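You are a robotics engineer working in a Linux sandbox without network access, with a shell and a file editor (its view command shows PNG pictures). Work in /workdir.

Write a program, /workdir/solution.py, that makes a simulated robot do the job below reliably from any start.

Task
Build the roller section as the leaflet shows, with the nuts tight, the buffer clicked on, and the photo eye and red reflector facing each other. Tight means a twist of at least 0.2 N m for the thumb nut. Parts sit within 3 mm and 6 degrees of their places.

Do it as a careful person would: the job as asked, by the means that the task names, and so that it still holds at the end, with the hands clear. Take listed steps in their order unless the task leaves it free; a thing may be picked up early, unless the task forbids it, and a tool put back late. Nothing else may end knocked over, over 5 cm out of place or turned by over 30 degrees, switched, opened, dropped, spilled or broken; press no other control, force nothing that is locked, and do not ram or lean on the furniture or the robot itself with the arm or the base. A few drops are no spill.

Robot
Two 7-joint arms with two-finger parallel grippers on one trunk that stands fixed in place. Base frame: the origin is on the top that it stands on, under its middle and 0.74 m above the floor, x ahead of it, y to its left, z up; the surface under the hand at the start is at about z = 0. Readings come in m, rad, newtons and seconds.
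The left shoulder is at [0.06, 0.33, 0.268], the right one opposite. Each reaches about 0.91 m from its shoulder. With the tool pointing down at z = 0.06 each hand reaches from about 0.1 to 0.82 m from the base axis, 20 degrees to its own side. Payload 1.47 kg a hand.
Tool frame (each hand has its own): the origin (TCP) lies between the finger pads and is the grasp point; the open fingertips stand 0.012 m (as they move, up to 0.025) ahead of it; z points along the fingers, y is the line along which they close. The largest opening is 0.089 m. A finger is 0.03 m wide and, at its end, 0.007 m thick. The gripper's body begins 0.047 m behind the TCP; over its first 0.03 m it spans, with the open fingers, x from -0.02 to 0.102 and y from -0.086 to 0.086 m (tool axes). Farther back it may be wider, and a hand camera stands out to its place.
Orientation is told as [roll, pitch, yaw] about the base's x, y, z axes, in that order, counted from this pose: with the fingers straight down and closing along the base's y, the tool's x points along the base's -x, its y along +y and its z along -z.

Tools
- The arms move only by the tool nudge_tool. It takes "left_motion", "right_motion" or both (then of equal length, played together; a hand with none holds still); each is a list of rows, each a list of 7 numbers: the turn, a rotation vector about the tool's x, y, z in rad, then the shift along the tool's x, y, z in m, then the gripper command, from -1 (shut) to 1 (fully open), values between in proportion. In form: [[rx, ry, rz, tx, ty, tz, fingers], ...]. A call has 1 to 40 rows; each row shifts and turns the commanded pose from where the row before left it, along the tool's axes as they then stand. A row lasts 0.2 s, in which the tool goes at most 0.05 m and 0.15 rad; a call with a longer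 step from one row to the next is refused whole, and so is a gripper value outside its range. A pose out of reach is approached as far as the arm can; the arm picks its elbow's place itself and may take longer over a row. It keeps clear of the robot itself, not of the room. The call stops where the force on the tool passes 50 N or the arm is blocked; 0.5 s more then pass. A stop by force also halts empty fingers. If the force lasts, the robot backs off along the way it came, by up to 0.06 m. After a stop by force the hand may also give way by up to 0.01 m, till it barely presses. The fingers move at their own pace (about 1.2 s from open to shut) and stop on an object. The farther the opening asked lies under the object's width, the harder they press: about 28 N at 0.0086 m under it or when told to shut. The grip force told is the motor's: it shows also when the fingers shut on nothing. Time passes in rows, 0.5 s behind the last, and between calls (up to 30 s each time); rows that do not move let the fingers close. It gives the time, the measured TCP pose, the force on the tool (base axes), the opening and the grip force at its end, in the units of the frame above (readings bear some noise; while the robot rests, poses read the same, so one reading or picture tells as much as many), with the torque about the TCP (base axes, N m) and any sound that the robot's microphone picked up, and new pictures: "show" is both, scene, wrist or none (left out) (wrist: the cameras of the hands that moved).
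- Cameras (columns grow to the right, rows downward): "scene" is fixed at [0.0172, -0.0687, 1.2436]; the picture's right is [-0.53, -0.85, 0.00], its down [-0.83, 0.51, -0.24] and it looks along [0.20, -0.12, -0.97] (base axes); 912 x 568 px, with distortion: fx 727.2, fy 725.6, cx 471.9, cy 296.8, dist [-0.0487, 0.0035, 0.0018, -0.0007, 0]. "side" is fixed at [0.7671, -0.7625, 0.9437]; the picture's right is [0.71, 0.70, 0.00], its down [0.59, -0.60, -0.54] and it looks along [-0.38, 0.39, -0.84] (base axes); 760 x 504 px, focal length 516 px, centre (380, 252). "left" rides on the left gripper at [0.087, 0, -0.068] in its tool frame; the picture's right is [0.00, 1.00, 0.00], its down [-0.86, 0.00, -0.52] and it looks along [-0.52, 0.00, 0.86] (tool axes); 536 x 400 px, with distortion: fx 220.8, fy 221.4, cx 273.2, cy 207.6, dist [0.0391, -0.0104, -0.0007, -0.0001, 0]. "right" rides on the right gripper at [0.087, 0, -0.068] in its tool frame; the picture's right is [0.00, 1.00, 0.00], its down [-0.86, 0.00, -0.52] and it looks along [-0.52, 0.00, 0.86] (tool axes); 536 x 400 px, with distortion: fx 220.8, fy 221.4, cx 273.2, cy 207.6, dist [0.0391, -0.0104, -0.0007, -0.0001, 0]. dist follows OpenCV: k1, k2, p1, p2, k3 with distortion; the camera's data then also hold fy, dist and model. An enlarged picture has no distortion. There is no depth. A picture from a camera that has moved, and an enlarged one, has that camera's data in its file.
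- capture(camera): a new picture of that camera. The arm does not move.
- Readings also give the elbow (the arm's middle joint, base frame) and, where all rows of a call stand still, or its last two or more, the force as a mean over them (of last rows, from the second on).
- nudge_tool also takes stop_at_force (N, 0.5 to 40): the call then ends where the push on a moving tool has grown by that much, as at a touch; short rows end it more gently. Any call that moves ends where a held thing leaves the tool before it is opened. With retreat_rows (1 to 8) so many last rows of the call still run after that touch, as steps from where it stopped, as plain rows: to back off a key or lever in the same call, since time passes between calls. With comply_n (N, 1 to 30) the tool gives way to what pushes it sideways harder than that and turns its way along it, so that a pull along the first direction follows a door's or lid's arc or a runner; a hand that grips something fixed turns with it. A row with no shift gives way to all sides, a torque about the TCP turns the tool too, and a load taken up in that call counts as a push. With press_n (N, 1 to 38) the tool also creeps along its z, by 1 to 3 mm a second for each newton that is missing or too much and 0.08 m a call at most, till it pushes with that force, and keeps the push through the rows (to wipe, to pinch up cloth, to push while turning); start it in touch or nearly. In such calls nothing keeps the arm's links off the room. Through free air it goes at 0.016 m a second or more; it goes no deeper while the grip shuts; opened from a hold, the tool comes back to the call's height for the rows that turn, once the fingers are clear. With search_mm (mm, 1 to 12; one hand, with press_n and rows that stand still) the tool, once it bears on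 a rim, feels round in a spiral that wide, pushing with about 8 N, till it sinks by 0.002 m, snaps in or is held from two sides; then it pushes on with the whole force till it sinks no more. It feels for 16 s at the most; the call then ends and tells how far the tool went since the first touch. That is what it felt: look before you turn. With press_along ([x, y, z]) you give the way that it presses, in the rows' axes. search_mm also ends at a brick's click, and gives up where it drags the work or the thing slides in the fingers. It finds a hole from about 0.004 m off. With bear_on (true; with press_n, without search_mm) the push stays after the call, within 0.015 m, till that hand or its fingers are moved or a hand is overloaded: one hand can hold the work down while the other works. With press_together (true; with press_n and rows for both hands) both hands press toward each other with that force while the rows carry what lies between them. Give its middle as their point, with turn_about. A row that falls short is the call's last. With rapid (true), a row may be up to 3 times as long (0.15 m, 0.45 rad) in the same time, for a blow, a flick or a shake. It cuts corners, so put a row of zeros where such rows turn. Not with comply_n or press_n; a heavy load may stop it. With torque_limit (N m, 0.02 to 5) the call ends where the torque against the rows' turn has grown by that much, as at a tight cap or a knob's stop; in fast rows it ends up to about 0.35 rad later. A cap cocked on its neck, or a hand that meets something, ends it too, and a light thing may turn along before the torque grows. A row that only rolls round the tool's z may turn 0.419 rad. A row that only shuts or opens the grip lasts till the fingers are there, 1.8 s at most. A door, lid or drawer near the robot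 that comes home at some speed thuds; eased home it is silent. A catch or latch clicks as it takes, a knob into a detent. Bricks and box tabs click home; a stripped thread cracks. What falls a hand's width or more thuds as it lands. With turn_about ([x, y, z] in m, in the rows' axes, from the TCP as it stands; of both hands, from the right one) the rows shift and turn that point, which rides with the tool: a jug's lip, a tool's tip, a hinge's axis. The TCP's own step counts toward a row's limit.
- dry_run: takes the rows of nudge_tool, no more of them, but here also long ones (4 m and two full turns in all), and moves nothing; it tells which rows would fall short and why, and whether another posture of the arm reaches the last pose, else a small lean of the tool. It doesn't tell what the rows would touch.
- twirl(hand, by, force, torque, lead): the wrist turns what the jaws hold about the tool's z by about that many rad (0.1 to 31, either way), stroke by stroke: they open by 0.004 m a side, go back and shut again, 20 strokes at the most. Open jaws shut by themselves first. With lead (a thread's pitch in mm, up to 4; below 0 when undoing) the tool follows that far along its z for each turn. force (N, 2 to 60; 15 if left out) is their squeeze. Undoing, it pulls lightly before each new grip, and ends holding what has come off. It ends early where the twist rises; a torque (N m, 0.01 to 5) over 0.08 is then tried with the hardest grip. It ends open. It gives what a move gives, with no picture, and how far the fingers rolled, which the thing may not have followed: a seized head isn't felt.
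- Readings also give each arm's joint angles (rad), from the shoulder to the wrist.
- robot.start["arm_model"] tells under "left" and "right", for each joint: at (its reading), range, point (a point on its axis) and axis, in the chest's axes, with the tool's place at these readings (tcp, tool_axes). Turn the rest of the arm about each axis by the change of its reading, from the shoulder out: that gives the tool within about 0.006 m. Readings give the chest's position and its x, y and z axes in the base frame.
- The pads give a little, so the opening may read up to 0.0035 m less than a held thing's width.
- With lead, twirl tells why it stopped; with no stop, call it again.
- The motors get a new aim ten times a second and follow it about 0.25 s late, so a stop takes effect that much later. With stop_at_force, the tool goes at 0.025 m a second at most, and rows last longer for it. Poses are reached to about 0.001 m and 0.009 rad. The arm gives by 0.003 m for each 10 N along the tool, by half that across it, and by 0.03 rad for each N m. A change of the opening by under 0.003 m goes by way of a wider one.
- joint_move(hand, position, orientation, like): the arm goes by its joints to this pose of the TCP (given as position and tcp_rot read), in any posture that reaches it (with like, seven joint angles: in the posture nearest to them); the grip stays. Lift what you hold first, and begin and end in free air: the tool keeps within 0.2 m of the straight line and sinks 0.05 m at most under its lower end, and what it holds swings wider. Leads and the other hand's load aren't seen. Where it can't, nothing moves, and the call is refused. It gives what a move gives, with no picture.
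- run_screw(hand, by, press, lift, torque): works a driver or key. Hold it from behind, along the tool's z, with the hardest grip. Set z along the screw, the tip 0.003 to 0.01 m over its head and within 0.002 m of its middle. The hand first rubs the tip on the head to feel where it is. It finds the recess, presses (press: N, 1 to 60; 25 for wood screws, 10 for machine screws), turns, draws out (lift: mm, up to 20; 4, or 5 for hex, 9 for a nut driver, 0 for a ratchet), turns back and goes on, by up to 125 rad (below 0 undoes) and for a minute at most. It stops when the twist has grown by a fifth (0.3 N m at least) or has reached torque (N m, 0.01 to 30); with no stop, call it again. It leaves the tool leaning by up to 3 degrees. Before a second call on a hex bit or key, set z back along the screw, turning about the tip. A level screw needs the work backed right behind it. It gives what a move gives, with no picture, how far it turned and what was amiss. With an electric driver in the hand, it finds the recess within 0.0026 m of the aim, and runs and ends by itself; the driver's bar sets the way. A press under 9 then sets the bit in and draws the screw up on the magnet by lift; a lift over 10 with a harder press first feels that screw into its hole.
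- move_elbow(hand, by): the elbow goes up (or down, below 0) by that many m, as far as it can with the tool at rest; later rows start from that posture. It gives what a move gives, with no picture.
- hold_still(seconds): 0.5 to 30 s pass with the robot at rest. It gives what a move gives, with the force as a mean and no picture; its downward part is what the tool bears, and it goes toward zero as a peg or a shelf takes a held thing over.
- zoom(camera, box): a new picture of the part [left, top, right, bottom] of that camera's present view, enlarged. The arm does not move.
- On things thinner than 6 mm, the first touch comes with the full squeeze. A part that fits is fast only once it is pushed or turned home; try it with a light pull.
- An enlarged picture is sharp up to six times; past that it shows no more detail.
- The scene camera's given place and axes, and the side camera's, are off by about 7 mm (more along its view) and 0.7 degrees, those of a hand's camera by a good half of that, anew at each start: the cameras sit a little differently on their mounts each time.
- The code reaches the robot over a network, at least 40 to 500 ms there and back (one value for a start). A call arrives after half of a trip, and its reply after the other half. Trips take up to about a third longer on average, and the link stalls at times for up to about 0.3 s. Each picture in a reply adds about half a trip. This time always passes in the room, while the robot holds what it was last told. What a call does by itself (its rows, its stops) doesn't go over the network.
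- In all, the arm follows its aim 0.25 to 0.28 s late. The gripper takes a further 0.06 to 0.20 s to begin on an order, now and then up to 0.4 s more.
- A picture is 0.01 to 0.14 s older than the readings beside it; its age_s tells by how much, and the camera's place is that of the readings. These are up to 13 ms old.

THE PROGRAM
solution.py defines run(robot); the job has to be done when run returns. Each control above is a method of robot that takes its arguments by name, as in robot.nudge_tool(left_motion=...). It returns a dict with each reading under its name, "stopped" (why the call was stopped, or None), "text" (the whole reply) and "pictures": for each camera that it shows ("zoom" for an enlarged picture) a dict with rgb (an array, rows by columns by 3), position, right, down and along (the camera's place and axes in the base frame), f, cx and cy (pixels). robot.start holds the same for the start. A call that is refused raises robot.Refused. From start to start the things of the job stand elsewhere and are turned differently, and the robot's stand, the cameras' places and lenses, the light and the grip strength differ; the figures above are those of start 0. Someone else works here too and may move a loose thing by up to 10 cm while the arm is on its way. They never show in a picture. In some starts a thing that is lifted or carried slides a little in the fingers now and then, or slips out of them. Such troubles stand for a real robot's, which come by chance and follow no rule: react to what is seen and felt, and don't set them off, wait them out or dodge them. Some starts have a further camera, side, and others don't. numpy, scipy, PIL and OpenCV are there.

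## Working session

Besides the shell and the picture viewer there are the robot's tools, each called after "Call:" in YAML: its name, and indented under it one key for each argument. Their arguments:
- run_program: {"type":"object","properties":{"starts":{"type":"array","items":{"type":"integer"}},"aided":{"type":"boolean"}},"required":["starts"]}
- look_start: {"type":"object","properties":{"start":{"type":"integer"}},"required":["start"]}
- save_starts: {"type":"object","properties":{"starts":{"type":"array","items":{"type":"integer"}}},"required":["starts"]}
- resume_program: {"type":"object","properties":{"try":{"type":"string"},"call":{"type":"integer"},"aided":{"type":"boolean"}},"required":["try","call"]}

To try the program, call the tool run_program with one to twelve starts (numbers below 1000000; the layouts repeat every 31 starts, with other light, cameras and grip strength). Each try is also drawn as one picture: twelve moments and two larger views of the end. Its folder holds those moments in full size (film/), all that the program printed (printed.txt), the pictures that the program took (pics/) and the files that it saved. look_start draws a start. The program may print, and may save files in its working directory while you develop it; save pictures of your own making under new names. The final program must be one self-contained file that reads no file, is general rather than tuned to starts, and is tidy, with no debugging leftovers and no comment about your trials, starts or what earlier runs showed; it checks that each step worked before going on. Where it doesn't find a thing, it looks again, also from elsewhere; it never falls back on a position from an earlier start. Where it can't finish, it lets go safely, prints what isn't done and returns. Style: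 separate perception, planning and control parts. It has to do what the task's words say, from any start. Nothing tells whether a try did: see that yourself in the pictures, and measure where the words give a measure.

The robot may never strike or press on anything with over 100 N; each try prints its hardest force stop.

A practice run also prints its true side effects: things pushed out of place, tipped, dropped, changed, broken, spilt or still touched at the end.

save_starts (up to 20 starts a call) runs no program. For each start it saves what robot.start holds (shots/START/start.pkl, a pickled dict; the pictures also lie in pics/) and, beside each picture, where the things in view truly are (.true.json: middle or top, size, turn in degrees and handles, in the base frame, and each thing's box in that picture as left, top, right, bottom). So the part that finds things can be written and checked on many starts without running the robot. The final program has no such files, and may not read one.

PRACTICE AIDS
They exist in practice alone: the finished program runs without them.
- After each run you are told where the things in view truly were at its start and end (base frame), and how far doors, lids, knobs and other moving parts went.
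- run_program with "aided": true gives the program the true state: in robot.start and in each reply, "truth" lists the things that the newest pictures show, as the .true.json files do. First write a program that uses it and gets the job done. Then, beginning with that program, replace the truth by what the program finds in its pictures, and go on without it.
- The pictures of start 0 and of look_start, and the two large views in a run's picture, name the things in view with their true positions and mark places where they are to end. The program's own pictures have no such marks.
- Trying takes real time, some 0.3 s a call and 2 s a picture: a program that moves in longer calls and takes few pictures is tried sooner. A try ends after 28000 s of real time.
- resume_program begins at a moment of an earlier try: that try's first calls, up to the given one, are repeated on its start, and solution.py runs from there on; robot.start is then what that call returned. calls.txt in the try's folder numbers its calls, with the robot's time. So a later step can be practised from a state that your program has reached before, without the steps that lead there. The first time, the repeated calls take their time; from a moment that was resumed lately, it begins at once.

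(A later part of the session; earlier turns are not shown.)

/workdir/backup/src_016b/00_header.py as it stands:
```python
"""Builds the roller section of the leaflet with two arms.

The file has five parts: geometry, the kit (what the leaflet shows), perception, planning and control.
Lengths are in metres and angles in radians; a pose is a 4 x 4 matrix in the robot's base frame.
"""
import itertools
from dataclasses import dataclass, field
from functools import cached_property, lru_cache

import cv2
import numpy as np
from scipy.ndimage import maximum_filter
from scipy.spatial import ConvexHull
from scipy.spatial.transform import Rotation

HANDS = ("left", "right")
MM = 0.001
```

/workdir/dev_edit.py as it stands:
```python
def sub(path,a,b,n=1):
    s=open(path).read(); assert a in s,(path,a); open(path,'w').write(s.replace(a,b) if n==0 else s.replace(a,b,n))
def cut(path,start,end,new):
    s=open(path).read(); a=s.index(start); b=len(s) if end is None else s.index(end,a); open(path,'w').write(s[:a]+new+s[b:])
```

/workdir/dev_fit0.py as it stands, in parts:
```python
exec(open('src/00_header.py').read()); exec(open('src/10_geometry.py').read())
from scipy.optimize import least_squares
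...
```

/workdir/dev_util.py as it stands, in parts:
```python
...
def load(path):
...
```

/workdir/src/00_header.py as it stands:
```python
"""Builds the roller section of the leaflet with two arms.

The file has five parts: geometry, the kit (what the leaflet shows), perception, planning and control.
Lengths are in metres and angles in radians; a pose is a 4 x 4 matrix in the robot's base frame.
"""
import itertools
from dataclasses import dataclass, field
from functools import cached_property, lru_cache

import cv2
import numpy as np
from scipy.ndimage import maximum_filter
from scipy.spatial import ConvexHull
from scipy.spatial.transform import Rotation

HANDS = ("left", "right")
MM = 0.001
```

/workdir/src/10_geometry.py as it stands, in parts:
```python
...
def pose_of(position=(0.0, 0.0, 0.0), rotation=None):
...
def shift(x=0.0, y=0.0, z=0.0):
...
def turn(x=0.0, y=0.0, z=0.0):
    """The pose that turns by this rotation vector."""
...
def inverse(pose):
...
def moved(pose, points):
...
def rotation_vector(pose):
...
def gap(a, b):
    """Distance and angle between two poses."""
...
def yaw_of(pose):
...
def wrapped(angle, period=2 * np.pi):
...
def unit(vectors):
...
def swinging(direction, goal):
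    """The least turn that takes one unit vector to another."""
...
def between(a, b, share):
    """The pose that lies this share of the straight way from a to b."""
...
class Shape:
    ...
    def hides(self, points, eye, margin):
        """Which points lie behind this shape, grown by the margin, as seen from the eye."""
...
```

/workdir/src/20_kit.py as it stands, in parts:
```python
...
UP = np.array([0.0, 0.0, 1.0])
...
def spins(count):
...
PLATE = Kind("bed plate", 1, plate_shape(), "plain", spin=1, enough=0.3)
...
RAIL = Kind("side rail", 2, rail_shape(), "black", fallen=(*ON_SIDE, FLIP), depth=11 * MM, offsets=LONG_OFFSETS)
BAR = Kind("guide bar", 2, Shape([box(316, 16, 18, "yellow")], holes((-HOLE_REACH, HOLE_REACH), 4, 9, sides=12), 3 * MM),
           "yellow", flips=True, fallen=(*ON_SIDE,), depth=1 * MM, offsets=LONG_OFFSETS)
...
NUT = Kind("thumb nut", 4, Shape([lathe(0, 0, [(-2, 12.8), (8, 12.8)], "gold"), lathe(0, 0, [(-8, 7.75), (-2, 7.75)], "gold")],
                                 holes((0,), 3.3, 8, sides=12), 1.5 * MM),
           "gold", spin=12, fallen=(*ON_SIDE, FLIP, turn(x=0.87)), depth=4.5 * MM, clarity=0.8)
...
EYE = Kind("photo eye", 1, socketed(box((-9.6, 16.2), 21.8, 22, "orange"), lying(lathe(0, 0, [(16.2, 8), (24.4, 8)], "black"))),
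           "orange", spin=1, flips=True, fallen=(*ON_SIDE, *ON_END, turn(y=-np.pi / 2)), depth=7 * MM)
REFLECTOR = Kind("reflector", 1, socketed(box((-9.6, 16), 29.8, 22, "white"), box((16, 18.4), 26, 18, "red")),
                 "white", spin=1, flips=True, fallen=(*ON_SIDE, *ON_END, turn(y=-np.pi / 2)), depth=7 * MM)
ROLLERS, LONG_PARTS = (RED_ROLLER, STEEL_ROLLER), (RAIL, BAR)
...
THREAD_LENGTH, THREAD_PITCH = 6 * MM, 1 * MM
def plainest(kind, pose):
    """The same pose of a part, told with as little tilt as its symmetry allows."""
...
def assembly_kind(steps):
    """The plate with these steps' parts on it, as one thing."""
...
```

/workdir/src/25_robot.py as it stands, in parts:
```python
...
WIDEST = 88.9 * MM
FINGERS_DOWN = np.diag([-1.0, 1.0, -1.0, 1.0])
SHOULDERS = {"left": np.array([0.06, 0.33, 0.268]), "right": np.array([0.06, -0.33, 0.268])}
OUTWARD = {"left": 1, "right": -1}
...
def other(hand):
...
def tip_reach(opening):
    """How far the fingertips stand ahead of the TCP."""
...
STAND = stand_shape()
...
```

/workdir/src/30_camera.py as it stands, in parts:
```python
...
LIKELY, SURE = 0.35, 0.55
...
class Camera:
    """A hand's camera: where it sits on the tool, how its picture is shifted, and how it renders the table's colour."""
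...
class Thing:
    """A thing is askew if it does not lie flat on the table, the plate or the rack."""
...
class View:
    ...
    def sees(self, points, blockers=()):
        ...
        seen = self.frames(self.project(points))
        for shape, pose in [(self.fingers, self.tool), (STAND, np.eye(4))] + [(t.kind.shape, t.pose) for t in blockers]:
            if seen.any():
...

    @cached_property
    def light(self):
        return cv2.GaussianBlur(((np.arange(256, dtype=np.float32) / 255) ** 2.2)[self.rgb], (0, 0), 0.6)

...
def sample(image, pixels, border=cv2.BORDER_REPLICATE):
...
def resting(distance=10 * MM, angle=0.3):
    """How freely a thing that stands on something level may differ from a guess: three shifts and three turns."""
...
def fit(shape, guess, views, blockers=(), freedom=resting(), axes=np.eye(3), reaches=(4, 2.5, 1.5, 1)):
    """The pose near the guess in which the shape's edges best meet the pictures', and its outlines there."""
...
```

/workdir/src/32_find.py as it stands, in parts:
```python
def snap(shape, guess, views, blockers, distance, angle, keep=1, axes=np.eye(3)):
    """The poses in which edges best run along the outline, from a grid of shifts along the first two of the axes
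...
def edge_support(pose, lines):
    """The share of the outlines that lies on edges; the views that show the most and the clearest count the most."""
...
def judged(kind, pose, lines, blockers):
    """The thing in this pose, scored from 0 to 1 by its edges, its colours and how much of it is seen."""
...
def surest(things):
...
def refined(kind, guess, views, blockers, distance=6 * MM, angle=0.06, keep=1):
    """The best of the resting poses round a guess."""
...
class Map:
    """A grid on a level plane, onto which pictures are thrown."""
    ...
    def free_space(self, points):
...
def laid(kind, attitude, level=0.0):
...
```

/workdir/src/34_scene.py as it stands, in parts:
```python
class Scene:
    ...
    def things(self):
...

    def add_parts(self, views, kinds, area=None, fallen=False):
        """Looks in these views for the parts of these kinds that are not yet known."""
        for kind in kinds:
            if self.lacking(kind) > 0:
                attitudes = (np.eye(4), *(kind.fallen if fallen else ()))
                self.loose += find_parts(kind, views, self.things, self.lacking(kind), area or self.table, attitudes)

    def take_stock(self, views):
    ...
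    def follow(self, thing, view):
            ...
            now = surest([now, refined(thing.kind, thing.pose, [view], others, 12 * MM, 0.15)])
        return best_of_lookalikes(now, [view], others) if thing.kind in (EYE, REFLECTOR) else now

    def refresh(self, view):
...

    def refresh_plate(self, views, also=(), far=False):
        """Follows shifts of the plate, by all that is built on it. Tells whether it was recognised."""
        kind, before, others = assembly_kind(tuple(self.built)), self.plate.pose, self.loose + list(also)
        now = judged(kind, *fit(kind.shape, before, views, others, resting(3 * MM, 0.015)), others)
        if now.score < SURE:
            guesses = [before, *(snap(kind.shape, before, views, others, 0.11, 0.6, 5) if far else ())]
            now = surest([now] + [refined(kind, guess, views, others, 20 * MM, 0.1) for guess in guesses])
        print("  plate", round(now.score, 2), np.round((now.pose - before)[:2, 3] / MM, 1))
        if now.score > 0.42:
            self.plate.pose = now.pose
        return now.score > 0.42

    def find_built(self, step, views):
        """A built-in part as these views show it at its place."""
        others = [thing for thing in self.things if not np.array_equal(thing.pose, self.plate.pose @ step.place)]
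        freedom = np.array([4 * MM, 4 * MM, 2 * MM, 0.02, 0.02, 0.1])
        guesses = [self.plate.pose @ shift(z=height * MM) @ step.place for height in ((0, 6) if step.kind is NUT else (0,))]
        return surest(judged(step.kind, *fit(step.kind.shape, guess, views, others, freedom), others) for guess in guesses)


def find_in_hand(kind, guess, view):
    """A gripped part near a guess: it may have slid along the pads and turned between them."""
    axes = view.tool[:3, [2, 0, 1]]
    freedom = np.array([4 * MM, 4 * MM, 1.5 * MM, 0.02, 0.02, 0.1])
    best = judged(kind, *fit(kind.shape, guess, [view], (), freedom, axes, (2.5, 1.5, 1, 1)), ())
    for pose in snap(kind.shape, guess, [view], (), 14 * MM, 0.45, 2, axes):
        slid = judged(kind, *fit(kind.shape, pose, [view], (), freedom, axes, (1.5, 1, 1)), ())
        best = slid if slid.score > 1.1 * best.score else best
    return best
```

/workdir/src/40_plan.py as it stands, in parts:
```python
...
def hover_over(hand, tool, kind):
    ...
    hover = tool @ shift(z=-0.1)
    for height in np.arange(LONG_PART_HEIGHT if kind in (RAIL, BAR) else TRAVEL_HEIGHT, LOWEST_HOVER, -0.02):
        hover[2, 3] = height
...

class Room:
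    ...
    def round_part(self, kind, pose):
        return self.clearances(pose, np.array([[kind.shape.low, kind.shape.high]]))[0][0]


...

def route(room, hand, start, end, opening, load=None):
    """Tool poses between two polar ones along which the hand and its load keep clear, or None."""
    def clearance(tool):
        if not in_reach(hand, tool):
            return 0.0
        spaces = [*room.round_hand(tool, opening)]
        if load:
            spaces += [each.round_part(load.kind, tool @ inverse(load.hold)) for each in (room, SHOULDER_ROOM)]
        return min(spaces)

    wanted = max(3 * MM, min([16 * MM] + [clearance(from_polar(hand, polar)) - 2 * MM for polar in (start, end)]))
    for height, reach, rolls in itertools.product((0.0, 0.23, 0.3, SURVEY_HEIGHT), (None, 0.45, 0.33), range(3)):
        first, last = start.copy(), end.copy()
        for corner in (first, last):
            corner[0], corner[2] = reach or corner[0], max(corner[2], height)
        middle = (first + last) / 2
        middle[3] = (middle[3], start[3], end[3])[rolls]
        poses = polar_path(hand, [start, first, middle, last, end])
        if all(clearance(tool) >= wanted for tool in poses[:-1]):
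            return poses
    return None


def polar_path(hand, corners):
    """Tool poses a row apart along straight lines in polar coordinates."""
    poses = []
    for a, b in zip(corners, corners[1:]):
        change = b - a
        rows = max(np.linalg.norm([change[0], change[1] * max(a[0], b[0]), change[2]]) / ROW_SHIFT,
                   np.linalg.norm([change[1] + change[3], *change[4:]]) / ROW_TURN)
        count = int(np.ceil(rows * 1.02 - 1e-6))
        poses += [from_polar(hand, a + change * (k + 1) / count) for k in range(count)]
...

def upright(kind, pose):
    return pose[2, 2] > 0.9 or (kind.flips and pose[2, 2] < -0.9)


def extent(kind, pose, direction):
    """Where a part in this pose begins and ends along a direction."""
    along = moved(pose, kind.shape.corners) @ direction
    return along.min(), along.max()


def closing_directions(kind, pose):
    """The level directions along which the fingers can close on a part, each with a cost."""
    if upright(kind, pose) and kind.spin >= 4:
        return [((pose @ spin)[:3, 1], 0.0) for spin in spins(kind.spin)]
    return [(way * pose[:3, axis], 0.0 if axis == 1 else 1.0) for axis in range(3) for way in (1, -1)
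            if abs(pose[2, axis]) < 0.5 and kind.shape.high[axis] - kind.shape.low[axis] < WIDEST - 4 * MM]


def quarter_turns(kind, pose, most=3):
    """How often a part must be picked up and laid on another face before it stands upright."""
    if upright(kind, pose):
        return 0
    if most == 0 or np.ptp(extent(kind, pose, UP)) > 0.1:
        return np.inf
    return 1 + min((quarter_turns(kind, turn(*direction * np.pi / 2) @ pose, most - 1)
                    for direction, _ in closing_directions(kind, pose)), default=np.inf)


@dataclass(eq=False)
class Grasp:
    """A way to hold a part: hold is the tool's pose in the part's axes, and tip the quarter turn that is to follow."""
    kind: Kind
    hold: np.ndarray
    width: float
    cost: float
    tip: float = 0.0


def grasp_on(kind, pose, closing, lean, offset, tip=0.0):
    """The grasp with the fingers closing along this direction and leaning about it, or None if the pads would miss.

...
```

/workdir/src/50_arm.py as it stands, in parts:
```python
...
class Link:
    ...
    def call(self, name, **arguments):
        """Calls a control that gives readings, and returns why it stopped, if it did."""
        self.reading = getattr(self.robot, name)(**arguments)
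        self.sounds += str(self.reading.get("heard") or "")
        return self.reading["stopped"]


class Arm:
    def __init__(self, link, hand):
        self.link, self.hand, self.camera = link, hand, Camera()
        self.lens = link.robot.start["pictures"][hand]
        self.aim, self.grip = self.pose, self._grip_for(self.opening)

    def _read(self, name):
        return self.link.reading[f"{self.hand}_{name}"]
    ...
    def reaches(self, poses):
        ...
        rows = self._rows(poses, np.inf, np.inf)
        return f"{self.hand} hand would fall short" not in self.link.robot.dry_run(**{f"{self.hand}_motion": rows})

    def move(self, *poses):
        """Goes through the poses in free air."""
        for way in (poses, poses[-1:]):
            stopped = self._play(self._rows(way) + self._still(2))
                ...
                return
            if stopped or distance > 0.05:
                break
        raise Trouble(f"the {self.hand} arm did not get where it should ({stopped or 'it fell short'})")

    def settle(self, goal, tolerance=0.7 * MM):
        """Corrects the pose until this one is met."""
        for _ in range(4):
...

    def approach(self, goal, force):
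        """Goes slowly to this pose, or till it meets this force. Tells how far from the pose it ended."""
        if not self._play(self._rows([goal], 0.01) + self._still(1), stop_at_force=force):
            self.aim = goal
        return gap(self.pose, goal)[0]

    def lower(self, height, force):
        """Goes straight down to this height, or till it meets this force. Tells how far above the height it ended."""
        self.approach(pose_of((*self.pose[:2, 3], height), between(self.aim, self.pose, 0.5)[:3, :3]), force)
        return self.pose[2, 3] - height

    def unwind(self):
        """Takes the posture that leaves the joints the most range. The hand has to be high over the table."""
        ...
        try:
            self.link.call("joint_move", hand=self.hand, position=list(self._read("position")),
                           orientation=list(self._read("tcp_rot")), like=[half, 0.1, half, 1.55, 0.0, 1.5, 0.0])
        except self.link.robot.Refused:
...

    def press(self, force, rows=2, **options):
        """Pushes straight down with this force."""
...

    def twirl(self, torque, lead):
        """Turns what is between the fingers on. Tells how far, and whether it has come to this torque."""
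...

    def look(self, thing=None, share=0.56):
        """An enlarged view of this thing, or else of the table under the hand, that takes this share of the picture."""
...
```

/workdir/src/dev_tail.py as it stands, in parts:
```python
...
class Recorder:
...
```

```bash
cd /workdir && cat > /tmp/e.py <<'E'
from dev_edit import *
cut('src/30_camera.py','''        for shape, pose in [(self.fingers, self.tool), (STAND''','''    @cached_property
    def light''','''        if not seen.any():
            return seen
        shapes, poses = zip((self.fingers, self.tool), (STAND, np.eye(4)), *((t.kind.shape, t.pose) for t in blockers))
        poses, eye = np.array(poses), self.eye
        middles = np.einsum("nij,nj->ni", poses[:, :3, :3], [shape.middle for shape in shapes]) + poses[:, :3, 3] - eye
        asides = (middles * middles).sum(axis=1) - (unit(points[seen] - eye) @ middles.T).max(axis=0) ** 2
        for shape, pose, aside in zip(shapes, poses, asides):
            if aside < shape.radius ** 2 and seen.any():
                back = inverse(pose)
                seen[seen] = ~shape.hides(moved(back, points[seen]), moved(back, eye), 0.0)
        return seen

''')

# ---- scene
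sub('src/34_scene.py','''                attitudes = (np.eye(4), *(kind.fallen if fallen else ()))
                self.loose += find_parts(kind, views, self.things, self.lacking(kind), area or self.table, attitudes)
''','''                self.loose += find_parts(kind, views, self.things, self.lacking(kind), self.table)
''')
sub('src/34_scene.py','def add_parts(self, views, kinds, area=None, fallen=False):','def add_parts(self, views, kinds):')
sub('src/34_scene.py','''        """Looks in these views for the parts of these kinds that are not yet known."""''','''        """Looks in these views for the upright parts of these kinds that are not yet known."""''')
sub('src/34_scene.py','''        return best_of_lookalikes(now, [view], others) if thing.kind in (EYE, REFLECTOR) else now
''','''        return best_of_lookalikes(now, [view], others) if thing.kind in (EYE, REFLECTOR) and not thing.askew else now
''')
cut('src/34_scene.py','    def refresh_plate(',None,'''    def refresh_plate(self, views, also=(), far=False):
        """Follows shifts of the plate. It is recognised by all that is built on it, and then measured by its own edges,
        since the parts have some play. Tells whether it was recognised."""
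        kind, before, others = assembly_kind(tuple(self.built)), self.plate.pose, self.loose + list(also)
        now = judged(kind, *fit(kind.shape, before, views, others, resting(3 * MM, 0.015)), others)
        if now.score < SURE:
            guesses = [before, *(snap(kind.shape, before, views, others, 0.11, 0.6, 5) if far else ())]
            now = surest([now] + [refined(kind, guess, views, others, 20 * MM, 0.1) for guess in guesses])
        if now.score < 0.42:
            return False
        others += [Thing(step.kind, now.pose @ step.place) for step in self.built]
        pose, lines = fit(PLATE.shape, now.pose, views, others, resting(3 * MM, 0.015), reaches=(2.5, 1.5, 1, 1))
        if sum(line.share for line in lines) < 0.12 or edge_support(pose, lines) < 0.45:
            pose = now.pose
        print("  plate", round(now.score, 2), np.round((pose - before)[:2, 3] / MM, 1))
        self.plate.pose = between(before, pose, 0.6) if gap(before, pose)[0] < 2.5 * MM else pose
        return True

    def is_at(self, step, pose):
        """Whether a part in this pose is at a step's place; a nut may still be up on its thread."""
        error = min((inverse(self.plate.pose @ step.place) @ pose @ same for same in step.kind.symmetries),
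                    key=lambda error: -np.trace(error))
        angles = rotation_vector(error) * (step.kind not in ROLLERS, 1, step.kind is not NUT)
        return (np.linalg.norm(error[:2, 3]) < 5 * MM and abs(error[2, 3]) < 3.5 * MM + THREAD_LENGTH * (step.kind is NUT)
                and np.linalg.norm(angles[:2]) < 0.25 and abs(angles[2]) < 0.09)

    def shows_built(self, step, views):
        """Whether these views show a built-in part at its place."""
        place = self.plate.pose @ step.place
        others = [thing for thing in self.things if not np.array_equal(thing.pose, place)]
        freedom = np.array([4 * MM, 4 * MM, 2 * MM, 0.02, 0.02, 0.1])
        guesses = [shift(z=THREAD_LENGTH) @ place, place] if step.kind is NUT else [place]
        found = surest(judged(step.kind, *fit(step.kind.shape, guess, views, others, freedom), others) for guess in guesses)
        print("  verify", round(found.score, 2), np.round((inverse(self.plate.pose) @ (found.pose - place))[:3, 3] / MM, 1), round(np.degrees(wrapped(yaw_of(found.pose) - yaw_of(place))), 1))
        return found.score > 0.5 and self.is_at(step, found.pose)


def slip_in_hand(kind, guess, view):
    """How a gripped part has slid along the pads (in the tool's axes) and turned between them, as far as a view tells.

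    The camera sees a nut only well enough to tell the sum of its two slides, and a bar has no marks along it."""
    axes = view.tool[:3, [2, 0, 1]]
    freedom = np.array([4 * MM, 4 * MM, 1.5 * MM, 0.02, 0.02, 0.1])
    best = judged(kind, *fit(kind.shape, guess, [view], (), freedom, axes, (2.5, 1.5, 1, 1)), ())
    for pose in snap(kind.shape, guess, [view], (), 14 * MM, 0.45, 2, axes):
        slid = judged(kind, *fit(kind.shape, pose, [view], (), freedom, axes, (1.5, 1, 1)), ())
        best = slid if slid.score > 1.1 * best.score else best
    across, _, forward = view.tool[:3, :3].T @ (best.pose - guess)[:3, 3]
    pitch = rotation_vector(best.pose @ inverse(guess)) @ view.tool[:3, 1]
    print("  in hand", kind.name, round(best.score, 2), round(across / MM, 1), round(forward / MM, 1), round(np.degrees(pitch), 1))
    if kind is NUT:
        across, forward = min(across + forward, 0.0), max(across + forward, 0.0)
    least = (np.inf if kind is BAR else 3.5 * MM, 2.2 * MM, 0.07 if kind in ROLLERS else 3 * MM / kind.shape.radius)
    slip = np.array([across, forward, pitch])
    return slip * (np.abs(slip) > least) * (best.score > 0.3)
''')

# ---- planner
sub('src/40_plan.py','LONG_PART_HEIGHT if kind in (RAIL, BAR) else','LONG_PART_HEIGHT if kind in LONG_PARTS else')
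sub('src/40_plan.py','''        return self.clearances(pose, np.array([[kind.shape.low, kind.shape.high]]))[0][0]
''','''        return np.min(self.clearances(pose, np.array([[kind.shape.low, kind.shape.high]])))
''')
cut('src/40_plan.py','def route(','def polar_path','''def route(room, hand, start, end, opening, load=None):
    """Tool poses between two polar ones along which the hand and its load keep clear, or None."""
    def clearance(tool):
        if not in_reach(hand, tool):
            return 0.0
        spaces = [*room.round_hand(tool, opening)]
        if load:
            spaces += [each.round_part(load.kind, tool @ inverse(load.hold)) for each in (room, SHOULDER_ROOM)]
        return min(spaces)

    ends = [from_polar(hand, polar) for polar in (start, end)]
    at_ends = min(clearance(tool) for tool in ends)
    wanted = np.clip(at_ends - 2 * MM, 3 * MM, 16 * MM)

    def clear(tool):
        space = clearance(tool)
        return space >= wanted or (space >= at_ends and gap(tool, ends[0])[0] < 0.1 and tool[2, 3] > start[2] + 0.02)

    for height, reach, rolls in itertools.product((0.0, 0.23, 0.3, SURVEY_HEIGHT), (None, 0.45, 0.33), range(3)):
        first, last = start.copy(), end.copy()
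        for corner in (first, last):
            corner[0], corner[2] = reach or corner[0], max(corner[2], height)
        middle = (first + last) / 2
        middle[3] = (middle[3], start[3], end[3])[rolls]
        poses = polar_path(hand, [start, first, middle, last, end])
        if all(map(clear, poses[:-1])):
            return poses
    return None


''')
cut('src/40_plan.py','def upright(kind, pose):',None,'''def upright(kind, pose):
    return plainest(kind, pose)[2, 2] > 0.99


def extent(kind, pose, direction):
    """Where a part in this pose begins and ends along a direction."""
    along = moved(pose, kind.shape.corners) @ direction
    return along.min(), along.max()


def closing_directions(kind, pose):
    """The directions, not too steep, along which the fingers can close on a part, each with a cost."""
    if abs(pose[2, 2]) > 0.8 and kind.spin >= 4:
        return [((pose @ spin)[:3, 1], 0.0) for spin in spins(kind.spin)]
    return [(way * pose[:3, axis], 0.0 if axis == 1 else 1.0) for axis in range(3) for way in (1, -1)
            if abs(pose[2, axis]) < 0.72 and kind.shape.high[axis] - kind.shape.low[axis] < WIDEST - 4 * MM]


def rests(kind, pose, closing):
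    """The attitudes in which a part that is held along this direction can be laid down, each with the turn about that
    direction that it takes."""
    level = unit(closing * (1, 1, 0))
    squared = swinging(closing, level) @ pose_of(rotation=pose[:3, :3])
    axis = squared[:3, np.abs(closing @ pose[:3, :3]).argmin()]
    for tip in wrapped(np.arctan2(np.cross(axis, UP) @ level, axis @ UP), np.pi / 2) + np.array([0, -np.pi / 2, np.pi / 2]):
        rest = turn(*level * tip) @ squared
        if abs(tip) < 1.6 and np.ptp(extent(kind, rest, UP)) < 0.1:
            yield rest, tip


def quarter_turns(kind, pose, most=3):
    """How often a part that lies flat must be laid on another face before it stands upright."""
    pose = plainest(kind, pose)
    if upright(kind, pose):
        return 0
    if kind in LONG_PARTS:
        return 1 if pose[2, 2] > -0.5 else 2
    if most == 0:
        return np.inf
    return 1 + min((quarter_turns(kind, rest, most - 1) for closing, _ in closing_directions(kind, pose)[:4]
                    for rest, tip in rests(kind, pose, closing) if abs(tip) > 0.1), default=np.inf)


@dataclass(eq=False)
class Grasp:
    """A way to hold a part: hold is the tool's pose in the part's axes, rest the attitude in which it can then be laid
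    down, and sag how far it has slid toward the fingertips."""
    kind: Kind
    hold: np.ndarray
    width: float
    cost: float
    rest: np.ndarray
    sag: float = 0.0


def grasp_on(kind, pose, closing, rest, lean=0.0, offset=0.0, rise=0.0):
    """The grasp with the fingers closing along this direction and leaning about it, or None if the pads would miss.

    The fingers are drawn back where they would touch the ground, now or when the part is laid down."""
    down = unit(closing[2] * closing - UP)
    axes = pose_of(rotation=np.column_stack([np.cross(closing, down), closing, down])) @ turn(y=lean)
    across, forward = axes[:3, 0], axes[:3, 2]
    near, far = extent(kind, pose, closing)
    depth = kind.depth if lean == 0 and upright(kind, pose) else max(kind.depth, 7 * MM)
    tips = pose[:3, 3] + closing * ((near + far) / 2 - pose[:3, 3] @ closing) + depth * forward + offset * across
    for up in (-down, pose[:3, :3] @ rest[2, :3]):
        lowest = tips @ up - 0.015 * abs(across @ up)
        tips = tips + up * max(0.0, extent(kind, pose, up)[0] + 2 * MM - lowest)
    tool = shift(*(tips - rise * down - tip_reach(far - near) * forward)) @ axes
    skin = moved(inverse(tool) @ pose, kind.shape.skin)
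    skin = skin[(np.abs(skin[:, 0]) < 0.012) & (np.abs(skin[:, 1]) > (far - near) / 2 - 1.5 * MM)]
    if (tip_reach(far - near) - skin[:, 2]).max(initial=0.0) < 4.5 * MM:
        return None
    return Grasp(kind, inverse(pose) @ tool, far - near, 50 * abs(offset) + 400 * rise, rest)


LEANS = np.radians([0, -15, 15, -28, 30, -35, 45, 55, 62])
QUARTER_TURN_COST = 6.0


def plain_grasps(thing):
    """The grasps from straight above on a part that lies flat."""
    for closing, cost in closing_directions(thing.kind, thing.pose):
        for offset in thing.kind.offsets if abs(closing @ thing.pose[:3, 0]) < 0.5 else (0.0,):
            grasp = grasp_on(thing.kind, thing.pose, closing, pose_of(rotation=thing.pose[:3, :3]), offset=offset)
            if grasp:
                grasp.cost += cost
                yield grasp


def all_grasps(thing, cramped):
    """The grasps by which a part can be laid elsewhere, the cheapest first; the quarter turns still needed after it count
    toward the cost. With cramped, those that take hold of it further from its middle."""
    kind, pose, grasps = thing.kind, thing.pose, []
    for closing, cost in closing_directions(kind, pose):
        offsets = kind.offsets if abs(closing @ pose[:3, 0]) < 0.5 else (0.0,)
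        places = [(offset, 0.0) for offset in offsets]
        if cramped:
            further = max(offsets) * 1.4 + 6 * MM
            places = list(itertools.product((*offsets[:3], further, -further), (0.0, 3.5 * MM, 7 * MM, 12 * MM)))
        for rest, tip in rests(kind, pose, closing):
            turns = quarter_turns(kind, rest)
            if not thing.askew and abs(tip) > 0.1 and turns >= quarter_turns(kind, pose):
                continue
            for lean, (offset, rise) in itertools.product(LEANS, places):
                grasp = LEANS.min() - 0.01 < lean + tip < LEANS.max() + 0.01 and grasp_on(kind, pose, closing, rest, lean, offset, rise)
                if grasp:
                    grasp.cost += cost + 3 * max(abs(lean), abs(lean + tip)) + QUARTER_TURN_COST * turns
                    grasps.append(grasp)
    return sorted(grasps, key=lambda grasp: grasp.cost)


@dataclass(eq=False)
class Access:
    """How a hand gets to a tool pose: from which hover and direction, and how wide its open fingers are there."""
    hand: str
    tool: np.ndarray
    hover: np.ndarray
    back: np.ndarray
    opening: float
    cost: float

    def before(self, tool, distance):
        return shift(*distance * self.back) @ tool

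    def way_in(self):
        return [self.before(self.tool, distance) for distance in (NEAR, NEARER, 0.0)]

    def resembles(self, access):
        distance, angle = gap(self.tool, access.tool)
        return self.hand == access.hand and distance < 5 * MM and angle < 0.12


@dataclass(eq=False)
class Transfer:
    """One hand takes a thing and brings it to a target pose: its place, a spot on the table from which it can go on,
    or a pose in the air where the other hand takes it over, by the grasp and the access in taking."""
    thing: Thing
    grasp: Grasp
    pick: Access
    put: Access
    target: np.ndarray
    final: bool = False
    taking: tuple = ()

    @property
    def cost(self):
        return self.grasp.cost + self.pick.cost + self.put.cost


PICK_GAPS, RELEASE_GAPS = np.array([12, 8, 5, 3.5, 2.4, 1.6]) * MM, np.array([8, 5, 2.5]) * MM
NEAR, NEARER = 0.06, 0.032
MEETINGS, MEETING_OFFSET, MEETING_DISTANCE = ((0.4, 0.24), (0.34, 0.27), (0.45, 0.3)), 0.046, 0.11


def access(room, hand, grasp, pose, gaps, least):
    """The way to a part in this pose with the best of the fingers' gaps, or None where there is no room for it."""
    tool = pose @ grasp.hold
    cost = strain(hand, tool)
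    hover = hover_over(hand, tool, grasp.kind) if cost < np.inf else None
    if hover is None or room.round_hand(tool, min(WIDEST, grasp.width + 2 * gaps[-1]))[1] < 5 * MM:
        return None
    openings = np.minimum(WIDEST, grasp.width + 2 * gaps)
    (fingers, body), opening = max(((room.round_hand(tool, opening), float(opening)) for opening in openings),
                                   key=lambda entry: min(entry[0][0], entry[0][1] / 3))
    if fingers < least or body < 5 * MM:
        return None
    for back in (UP, -tool[:3, 2]):
        way = (shift(*NEARER / 2 * back) @ tool, shift(*NEARER * back) @ tool, shift(*NEAR * back) @ tool, hover)
        spaces = np.min([room.round_hand(above, opening) for above in way], axis=0)
        if spaces[0] >= least and spaces[1] >= 5 * MM:
            crowding = 3 * max(0.0, 1 - fingers / gaps[1]) + 3 * max(0.0, 1 - min(body, spaces[1]) / (20 * MM))
            crowding += 2 * (SHOULDER_ROOM.round_hand(tool, opening)[1] < 2 * MM)
            return Access(hand, tool, hover, back, opening, cost + crowding)
    return None


def picking(room, hand, grasp, pose):
    """Rollers lie close together, but they are round and guide the fingers in."""
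    return access(room, hand, grasp, pose, PICK_GAPS, (0.2 if grasp.kind in ROLLERS else 1.5) * MM)


def in_the_air(hand, tool, opening):
    """The way to a pose in free air, along the fingers."""
    return Access(hand, tool, tool @ shift(z=-MEETING_DISTANCE), -tool[:3, 2], opening, strain(hand, tool))


class Planner:
    """Lists the transfers that bring a step's part to its place, or nearer to it, the best first.

    Parts that have fallen or lie on the plate come first, before anything is built over them."""

    def __init__(self, scene, step, busy_hand):
        self.scene, self.step, self.busy_hand = scene, step, busy_hand
        self.room = Room(scene.things)
        self.parts = [thing for thing in scene.loose if thing.kind is step.kind]
        self.astray = [thing for thing in self.parts if not self._ready(thing) or extent(thing.kind, thing.pose, UP)[0] > 8 * MM]
        self.placing_room = Room([thing for thing in scene.things if thing not in self.astray[:1]])
        self.places = [scene.plate.pose @ step.place @ spin for spin in spins(step.kind.spin)]
        self._placings = {}

    @staticmethod
    def _ready(thing):
        return not thing.askew and upright(thing.kind, thing.pose)

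    def _ranked(self, transfers):
        return sorted(transfers, key=lambda transfer: transfer.cost + 0.3 * (transfer.pick.hand != self.busy_hand))

    def transfers(self):
        for parts in (self.astray, [thing for thing in self.parts if thing not in self.astray]):
            yield from self._ranked(transfer for thing in parts for transfer in self._onward(thing, self.room))
            for cramped in (False, True):
                for thing in parts:
                    yield from self._detours(thing, cramped)

    def placing(self, hand, grasp, place):
        key = hand, (place @ grasp.hold).round(4).tobytes()
        if key not in self._placings:
            self._placings[key] = access(self.placing_room, hand, grasp, place, RELEASE_GAPS, 0.2 * MM)
        return self._placings[key]

    def twirlings(self):
        """The ways to a nut that sits at the start of its thread."""
        raised = [shift(z=THREAD_LENGTH) @ place for place in self.places]
        grasp = next(plain_grasps(Thing(NUT, raised[0])))
        ways = [way for hand in HANDS for place in raised for way in [self.placing(hand, grasp, place)] if way]
        return sorted(ways, key=lambda way: way.cost + (way.hand != self.busy_hand))

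    def _onward(self, thing, room):
        """The transfers that take a part that lies flat to its place, or a long one on its side to the other hand."""
        if thing.askew or not (self._ready(thing) or thing.kind in LONG_PARTS):
            return
        for grasp, hand in itertools.product(plain_grasps(thing), HANDS):
            if self._ready(thing):
                puts = [(put, place, True) for place in self.places for put in [self.placing(hand, grasp, place)] if put]
            else:
                puts = list(self._meetings(thing, hand, grasp))
            pick = puts and picking(room, hand, grasp, thing.pose)
            if pick:
                yield Transfer(thing, grasp, pick, *min(puts, key=lambda entry: entry[0].cost))

    def _meetings(self, thing, hand, grasp):
        """Where the hand can hold a long part out, leaning to its own side, so that the other one gets it a quarter turn
        nearer upright by leaning to the other side."""
        kind, lean = thing.kind, turn(x=-OUTWARD[hand] * np.pi / 4)
        if abs(grasp.hold[0, 3]) < MEETING_OFFSET - MM:
            return
        for (x, z), spin in itertools.product(MEETINGS, spins(2)):
            put = in_the_air(hand, shift(x, 0.0, z) @ lean @ spin @ FINGERS_DOWN, grasp.width + 20 * MM)
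            target = put.tool @ inverse(grasp.hold)
            rest = lean @ pose_of(rotation=target[:3, :3])
            if quarter_turns(kind, rest) >= quarter_turns(kind, thing.pose) or self.room.round_part(kind, target) < 0.02:
                continue
            takings = [(taken, in_the_air(other(hand), target @ taken.hold, taken.width + 24 * MM))
                       for taken in plain_grasps(Thing(kind, rest)) if abs(taken.hold[0, 3] + grasp.hold[0, 3]) < MM]
            taking = min(takings, key=lambda entry: entry[1].cost)
            put.cost += taking[1].cost
            if put.cost < np.inf:
                yield put, target, False, taking

    def _detours(self, thing, cramped):
        """The transfers that lay a part elsewhere on the table. They are checked in batches, as that takes time."""
        grasps, turns = all_grasps(thing, cramped), 0
        for first in range(0, len(grasps), 40):
            picks = [(grasp, pick) for grasp in grasps[first:first + 40] for hand in HANDS
                     for pick in [picking(self.room, hand, grasp, thing.pose)] if pick]
            for grasp, pick in sorted(picks, key=lambda entry: entry[0].cost + entry[1].cost)[:8]:
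                for put, target in itertools.islice(self.set_downs(pick.hand, grasp, thing), 1):
                    yield Transfer(thing, grasp, pick, put, target)

    def _can_go_on(self, thing, room):
        if self._ready(thing) or thing.kind in LONG_PARTS:
            return any(onward.cost < 7 for onward in self._onward(thing, room))
        turns = quarter_turns(thing.kind, thing.pose)
        return any(picking(room, hand, grasp, thing.pose) for grasp in all_grasps(thing, False)
                   if grasp.cost < QUARTER_TURN_COST * turns for hand in HANDS)

    def set_downs(self, hand, grasp, absent=None, going_on=True):
        """The ways to free spots on the table, and the part's poses there; with going_on, only spots from which a hand
        can go on with it."""
        others = self.scene.without(absent)
        for target in itertools.islice(self._spots(others, hand, grasp), 24 if going_on else 200):
            there = Thing(grasp.kind, plainest(grasp.kind, target))
            room = Room(others + [there])
            put = access(room, hand, grasp, target, RELEASE_GAPS, 2 * MM)
            if put and (not going_on or self._can_go_on(there, room)):
                yield put, target

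    def _spots(self, others, hand, grasp):
        """Poses of a held part on the table, those with the most room and the easiest reach first."""
        kind, table = grasp.kind, self.scene.table
        area = Map((0.1, max(table.low[1] + 0.05, -0.62)), (0.62, min(table.high[1] - 0.05, 0.62)), 4 * MM)
        free = area.free_space(Room(others).points)
        hands = [each for each in HANDS if in_reach(each, shift(z=0.1) @ self.places[0] @ FINGERS_DOWN)]
        places = np.array(list(itertools.product(*(np.arange(low, high, 0.02) for low, high in zip(area.low, area.high)))))
        reaches = {each: np.linalg.norm(places - SHOULDERS[each][:2], axis=1) for each in HANDS}
        awkward = {each: 15 * np.maximum(np.abs(reach - 0.43) - 0.13, 0.0) for each, reach in reaches.items()}
        costs = awkward[hand] + np.min([awkward[each] for each in hands or HANDS], axis=0)
        wanted = 0.06 if upright(kind, grasp.rest) and abs((grasp.rest @ grasp.hold)[2, 2]) > 0.9 else 0.11
        found = []
        for yaw in np.arange(0, 2 * np.pi, np.pi / 8):
            rest = turn(z=yaw - yaw_of(grasp.rest @ grasp.hold)) @ laid(kind, grasp.rest)
            outline = moved(rest, kind.shape.skin[::max(1, len(kind.shape.skin) // 120)])[:, :2]
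            spaces = sample(free, (places[:, None] + outline - area.low) / area.cell, cv2.BORDER_CONSTANT).min(axis=1)
            total = np.where(spaces > 0.012, costs + 2.4 * np.maximum(1 - spaces / wanted, 0.0), np.inf)
            for _ in range(4):
                index = total.argmin()
                target = shift(*places[index]) @ rest
                found.append((total[index] + strain(hand, target @ grasp.hold), target))
                total[np.linalg.norm(places - places[index], axis=1) < 0.07] = np.inf
        return [target for cost, target in sorted(found, key=lambda entry: entry[0]) if cost < np.inf]
''')
sub('src/40_plan.py','grasps, turns = all_grasps(thing, cramped), 0','grasps = all_grasps(thing, cramped)')
E
./py /tmp/e.py; sed -n 1,20p dev_gt.py
```

```text
# truth -> (kind, pose); needs the kit in the namespace
def truth_poses(things):
    out=[]
    for t in things:
        c=np.array(t['centre']); y=np.radians(t['yaw']); n=t['name']
        k={'conveyor bed plate':PLATE,'slotted side rail':RAIL,'guide bar':BAR,'steel roller':STEEL_ROLLER,'red rubber roller':RED_ROLLER,'end stop':STOP,'post sleeve':SLEEVE,'photo eye':EYE,'reflector':REFLECTOR}.get(n)
        if k is None: continue
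        if k is PLATE: c[2]=0
        if k in(STOP,EYE): y+=np.pi/2
        if k is REFLECTOR: y-=np.pi/2
        P=flat_pose(c[0],c[1],y,c[2])
        if k in(EYE,REFLECTOR): P=P@shift(-k.shape.middle[0])
        out.append((k,P))
    return out
```

```bash
cd /workdir && cat > /tmp/e.py <<'E'
from dev_edit import *
sub('src/40_plan.py','''    skin = moved(inverse(tool) @ pose, kind.shape.skin)
    skin = skin[(np.abs(skin[:, 0]) < 0.012) & (np.abs(skin[:, 1]) > (far - near) / 2 - 1.5 * MM)]
    if (tip_reach(far - near) - skin[:, 2]).max(initial=0.0) < 4.5 * MM:
''','''    points = moved(inverse(tool) @ pose, np.vstack([kind.shape.edge_points, kind.shape.face_points]))
    touched = points[(np.abs(points[:, 0]) < 0.012) & (np.abs(points[:, 1]) > (far - near) / 2 - 0.3 * MM)]
    if tip_reach(far - near) - touched[:, 2].min(initial=np.inf) < 4.5 * MM:
''')
sub('src/50_arm.py','''        self.reading = getattr(self.robot, name)(**arguments)
        self.sounds''','''        try:
            self.reading = getattr(self.robot, name)(**arguments)
        except self.robot.Refused as refusal:
            raise Trouble(f"the robot refused a call ({refusal})") from refusal
        self.sounds''')
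sub('src/50_arm.py','''class Arm:
    def __init__(self, link, hand):
        self.link, self.hand, self.camera = link, hand, Camera()
''','''class Arm:
    """One arm. load is the grasp by which it holds a part, and inside the access by which it has gone in among things."""

    def __init__(self, link, hand):
        self.link, self.hand, self.camera = link, hand, Camera()
        self.load, self.inside = None, None
''')
sub('src/50_arm.py','''    @property
    def wound_up(self):''','''    @property
    def holding(self):
        return self.load is not None and self.opening > min(self.load.width - 6 * MM, 12 * MM)

    @property
    def held(self):
        """The part in the fingers, as a list."""
        return [Thing(self.load.kind, self.pose @ inverse(self.load.hold))] if self.load else []

    @property
    def wound_up(self):''')
sub('src/50_arm.py','''        return f"{self.hand} hand would fall short" not in self.link.robot.dry_run(**{f"{self.hand}_motion": rows})
''','''        try:
            return f"{self.hand} hand would fall short" not in self.link.robot.dry_run(**{f"{self.hand}_motion": rows})
        except self.link.robot.Refused:
            return False
''')
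sub('src/50_arm.py','''            if stopped or distance > 0.05:
                break
        raise Trouble(f"the {self.hand} arm did not get where it should ({stopped or 'it fell short'})")
''','''            if stopped or distance > 0.05:
                break
        if self.load and not self.holding:
            raise Trouble(f"the {self.load.kind.name} has slipped out of the fingers")
        raise Trouble(f"the {self.hand} arm did not get where it should ({stopped or 'it fell short'})")
''')
cut('src/50_arm.py','    def approach(','    def unwind','''    def approach(self, goal, force):
        """Goes slowly to this pose, or till it meets this force. Tells how far before the pose it ended."""
        direction = unit((goal - self.pose)[:3, 3])
        if not self._play(self._rows([goal], 0.01) + self._still(1), stop_at_force=force):
            self.aim = goal
        return (goal - self.pose)[:3, 3] @ direction

    def lower(self, height, force):
        """Goes straight down to this height, or till it meets this force."""
        self.approach(pose_of((*self.pose[:2, 3], height), between(self.aim, self.pose, 0.5)[:3, :3]), force)

''')
cut('src/50_arm.py','''        try:
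            self.link.call("joint_move"''','    def press(','''        with contextlib.suppress(Trouble):
            self.link.call("joint_move", hand=self.hand, position=list(self._read("position")),
                           orientation=list(self._read("tcp_rot")), like=[half, 0.1, half, 1.55, 0.0, 1.5, 0.0])
        self.aim = self.pose

''')
sub('src/00_header.py','import itertools\n','import contextlib\nimport itertools\n')
cut('src/50_arm.py','    def twirl(','    def look(','''    def feel_in(self, width):
        """Presses lightly and feels round for a hole. Tells whether the held part sank into one or is held by one."""
        return "held from two sides" in (self.press(8, search_mm=width / MM) or "")

    def twirl(self, torque, lead):
        """Turns what is between the fingers on. Tells how far, and why it stopped, if it did."""
        stopped = self.link.call("twirl", hand=self.hand, by=31, force=15, torque=torque, lead=lead / MM)
        self.aim, self.grip = self.pose, self._grip_for(self.opening)
        return self.link.reading.get("fingers rolled", 0.0), stopped or ""

''')
E
./py /tmp/e.py; cat > /tmp/a.py <<'E'
import pickle,glob,collections
c=collections.Counter()
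for f in glob.glob('runs/01[3-6]*/log.pkl'):
    try: log=pickle.load(open(f,'rb'))
    except Exception as e: continue
    for e in log:
        if len(e)==3 and isinstance(e[1],dict) and 'search_mm' in e[1]:
            import re
            c[re.sub(r'[-0-9.]+','#',str(e[2]['stopped']))[:260]]+=1
for k,v in c.most_common(): print(v,k)
log=pickle.load(open('runs/016_start5/log.pkl','rb'))
for e in log:
    if e[0]=='twirl': print(e[2]['text'][:500]); print()
E
./py /tmp/a.py
```

```text
41 None
22 stopped in row # (left hand): it sank and bears again, or is held from two sides; the commanded pose is now the measured one
18 stopped in row # (right hand): it sank and bears again, or is held from two sides; the commanded pose is now the measured one
t: 511.3
left_position: [0.1034, 0.8282, 0.3593]
left_tcp_rot: [0.004, -0.002, -1.661]
left_ft_force: [-0.7, -0.4, -0.1]
left_mean force: [0.08, -0.01, 0.14]
left_torque: [-0.01, 0.02, -0.03]
left_opening: 0.0416
left_grasp_force: 0.0
left_joint angles: [-0.52, 0.161, -1.065, 1.562, 0.143, 1.503, -0.11]
left_elbow: [0.0993, 0.4066, 0.5524]
right_position: [0.4745, 0.1193, 0.0958]
right_tcp_rot: [-0.004, -0.016, 0.791]
right_ft_force: [0.9, 0.3, -0.1]
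right_mean force: [-0.08, -0.13, 0.1]
right_t

t: 573.0
left_position: [0.1034, 0.8282, 0.3593]
left_tcp_rot: [0.004, -0.002, -1.661]
left_ft_force: [-0.2, -0.1, 1.0]
left_mean force: [0.03, -0.16, -0.07]
left_torque: [0.02, 0.02, 0.01]
left_opening: 0.0416
left_grasp_force: 0.1
left_joint angles: [-0.522, 0.161, -1.063, 1.562, 0.143, 1.503, -0.11]
left_elbow: [0.0993, 0.4066, 0.5524]
right_position: [0.4741, 0.1191, 0.0936]
right_tcp_rot: [-0.012, -0.011, 0.782]
right_ft_force: [-0.5, -0.6, 0.4]
right_mean force: [-0.09, -0.17, -0.1]
right_

t: 608.0
left_position: [0.1034, 0.8282, 0.3593]
left_tcp_rot: [0.004, -0.002, -1.661]
left_ft_force: [0.2, -0.3, 0.2]
left_mean force: [-0.01, -0.21, 0.0]
left_torque: [-0.03, -0.03, 0.01]
left_opening: 0.0416
left_grasp_force: 0.1
left_joint angles: [-0.522, 0.161, -1.063, 1.562, 0.143, 1.503, -0.11]
left_elbow: [0.0993, 0.4066, 0.5524]
right_position: [0.4741, 0.1195, 0.093]
right_tcp_rot: [0.011, 0.009, -2.319]
right_ft_force: [0.4, -0.6, 0.9]
right_mean force: [0.11, 0.31, 0.01]
right_torqu
```

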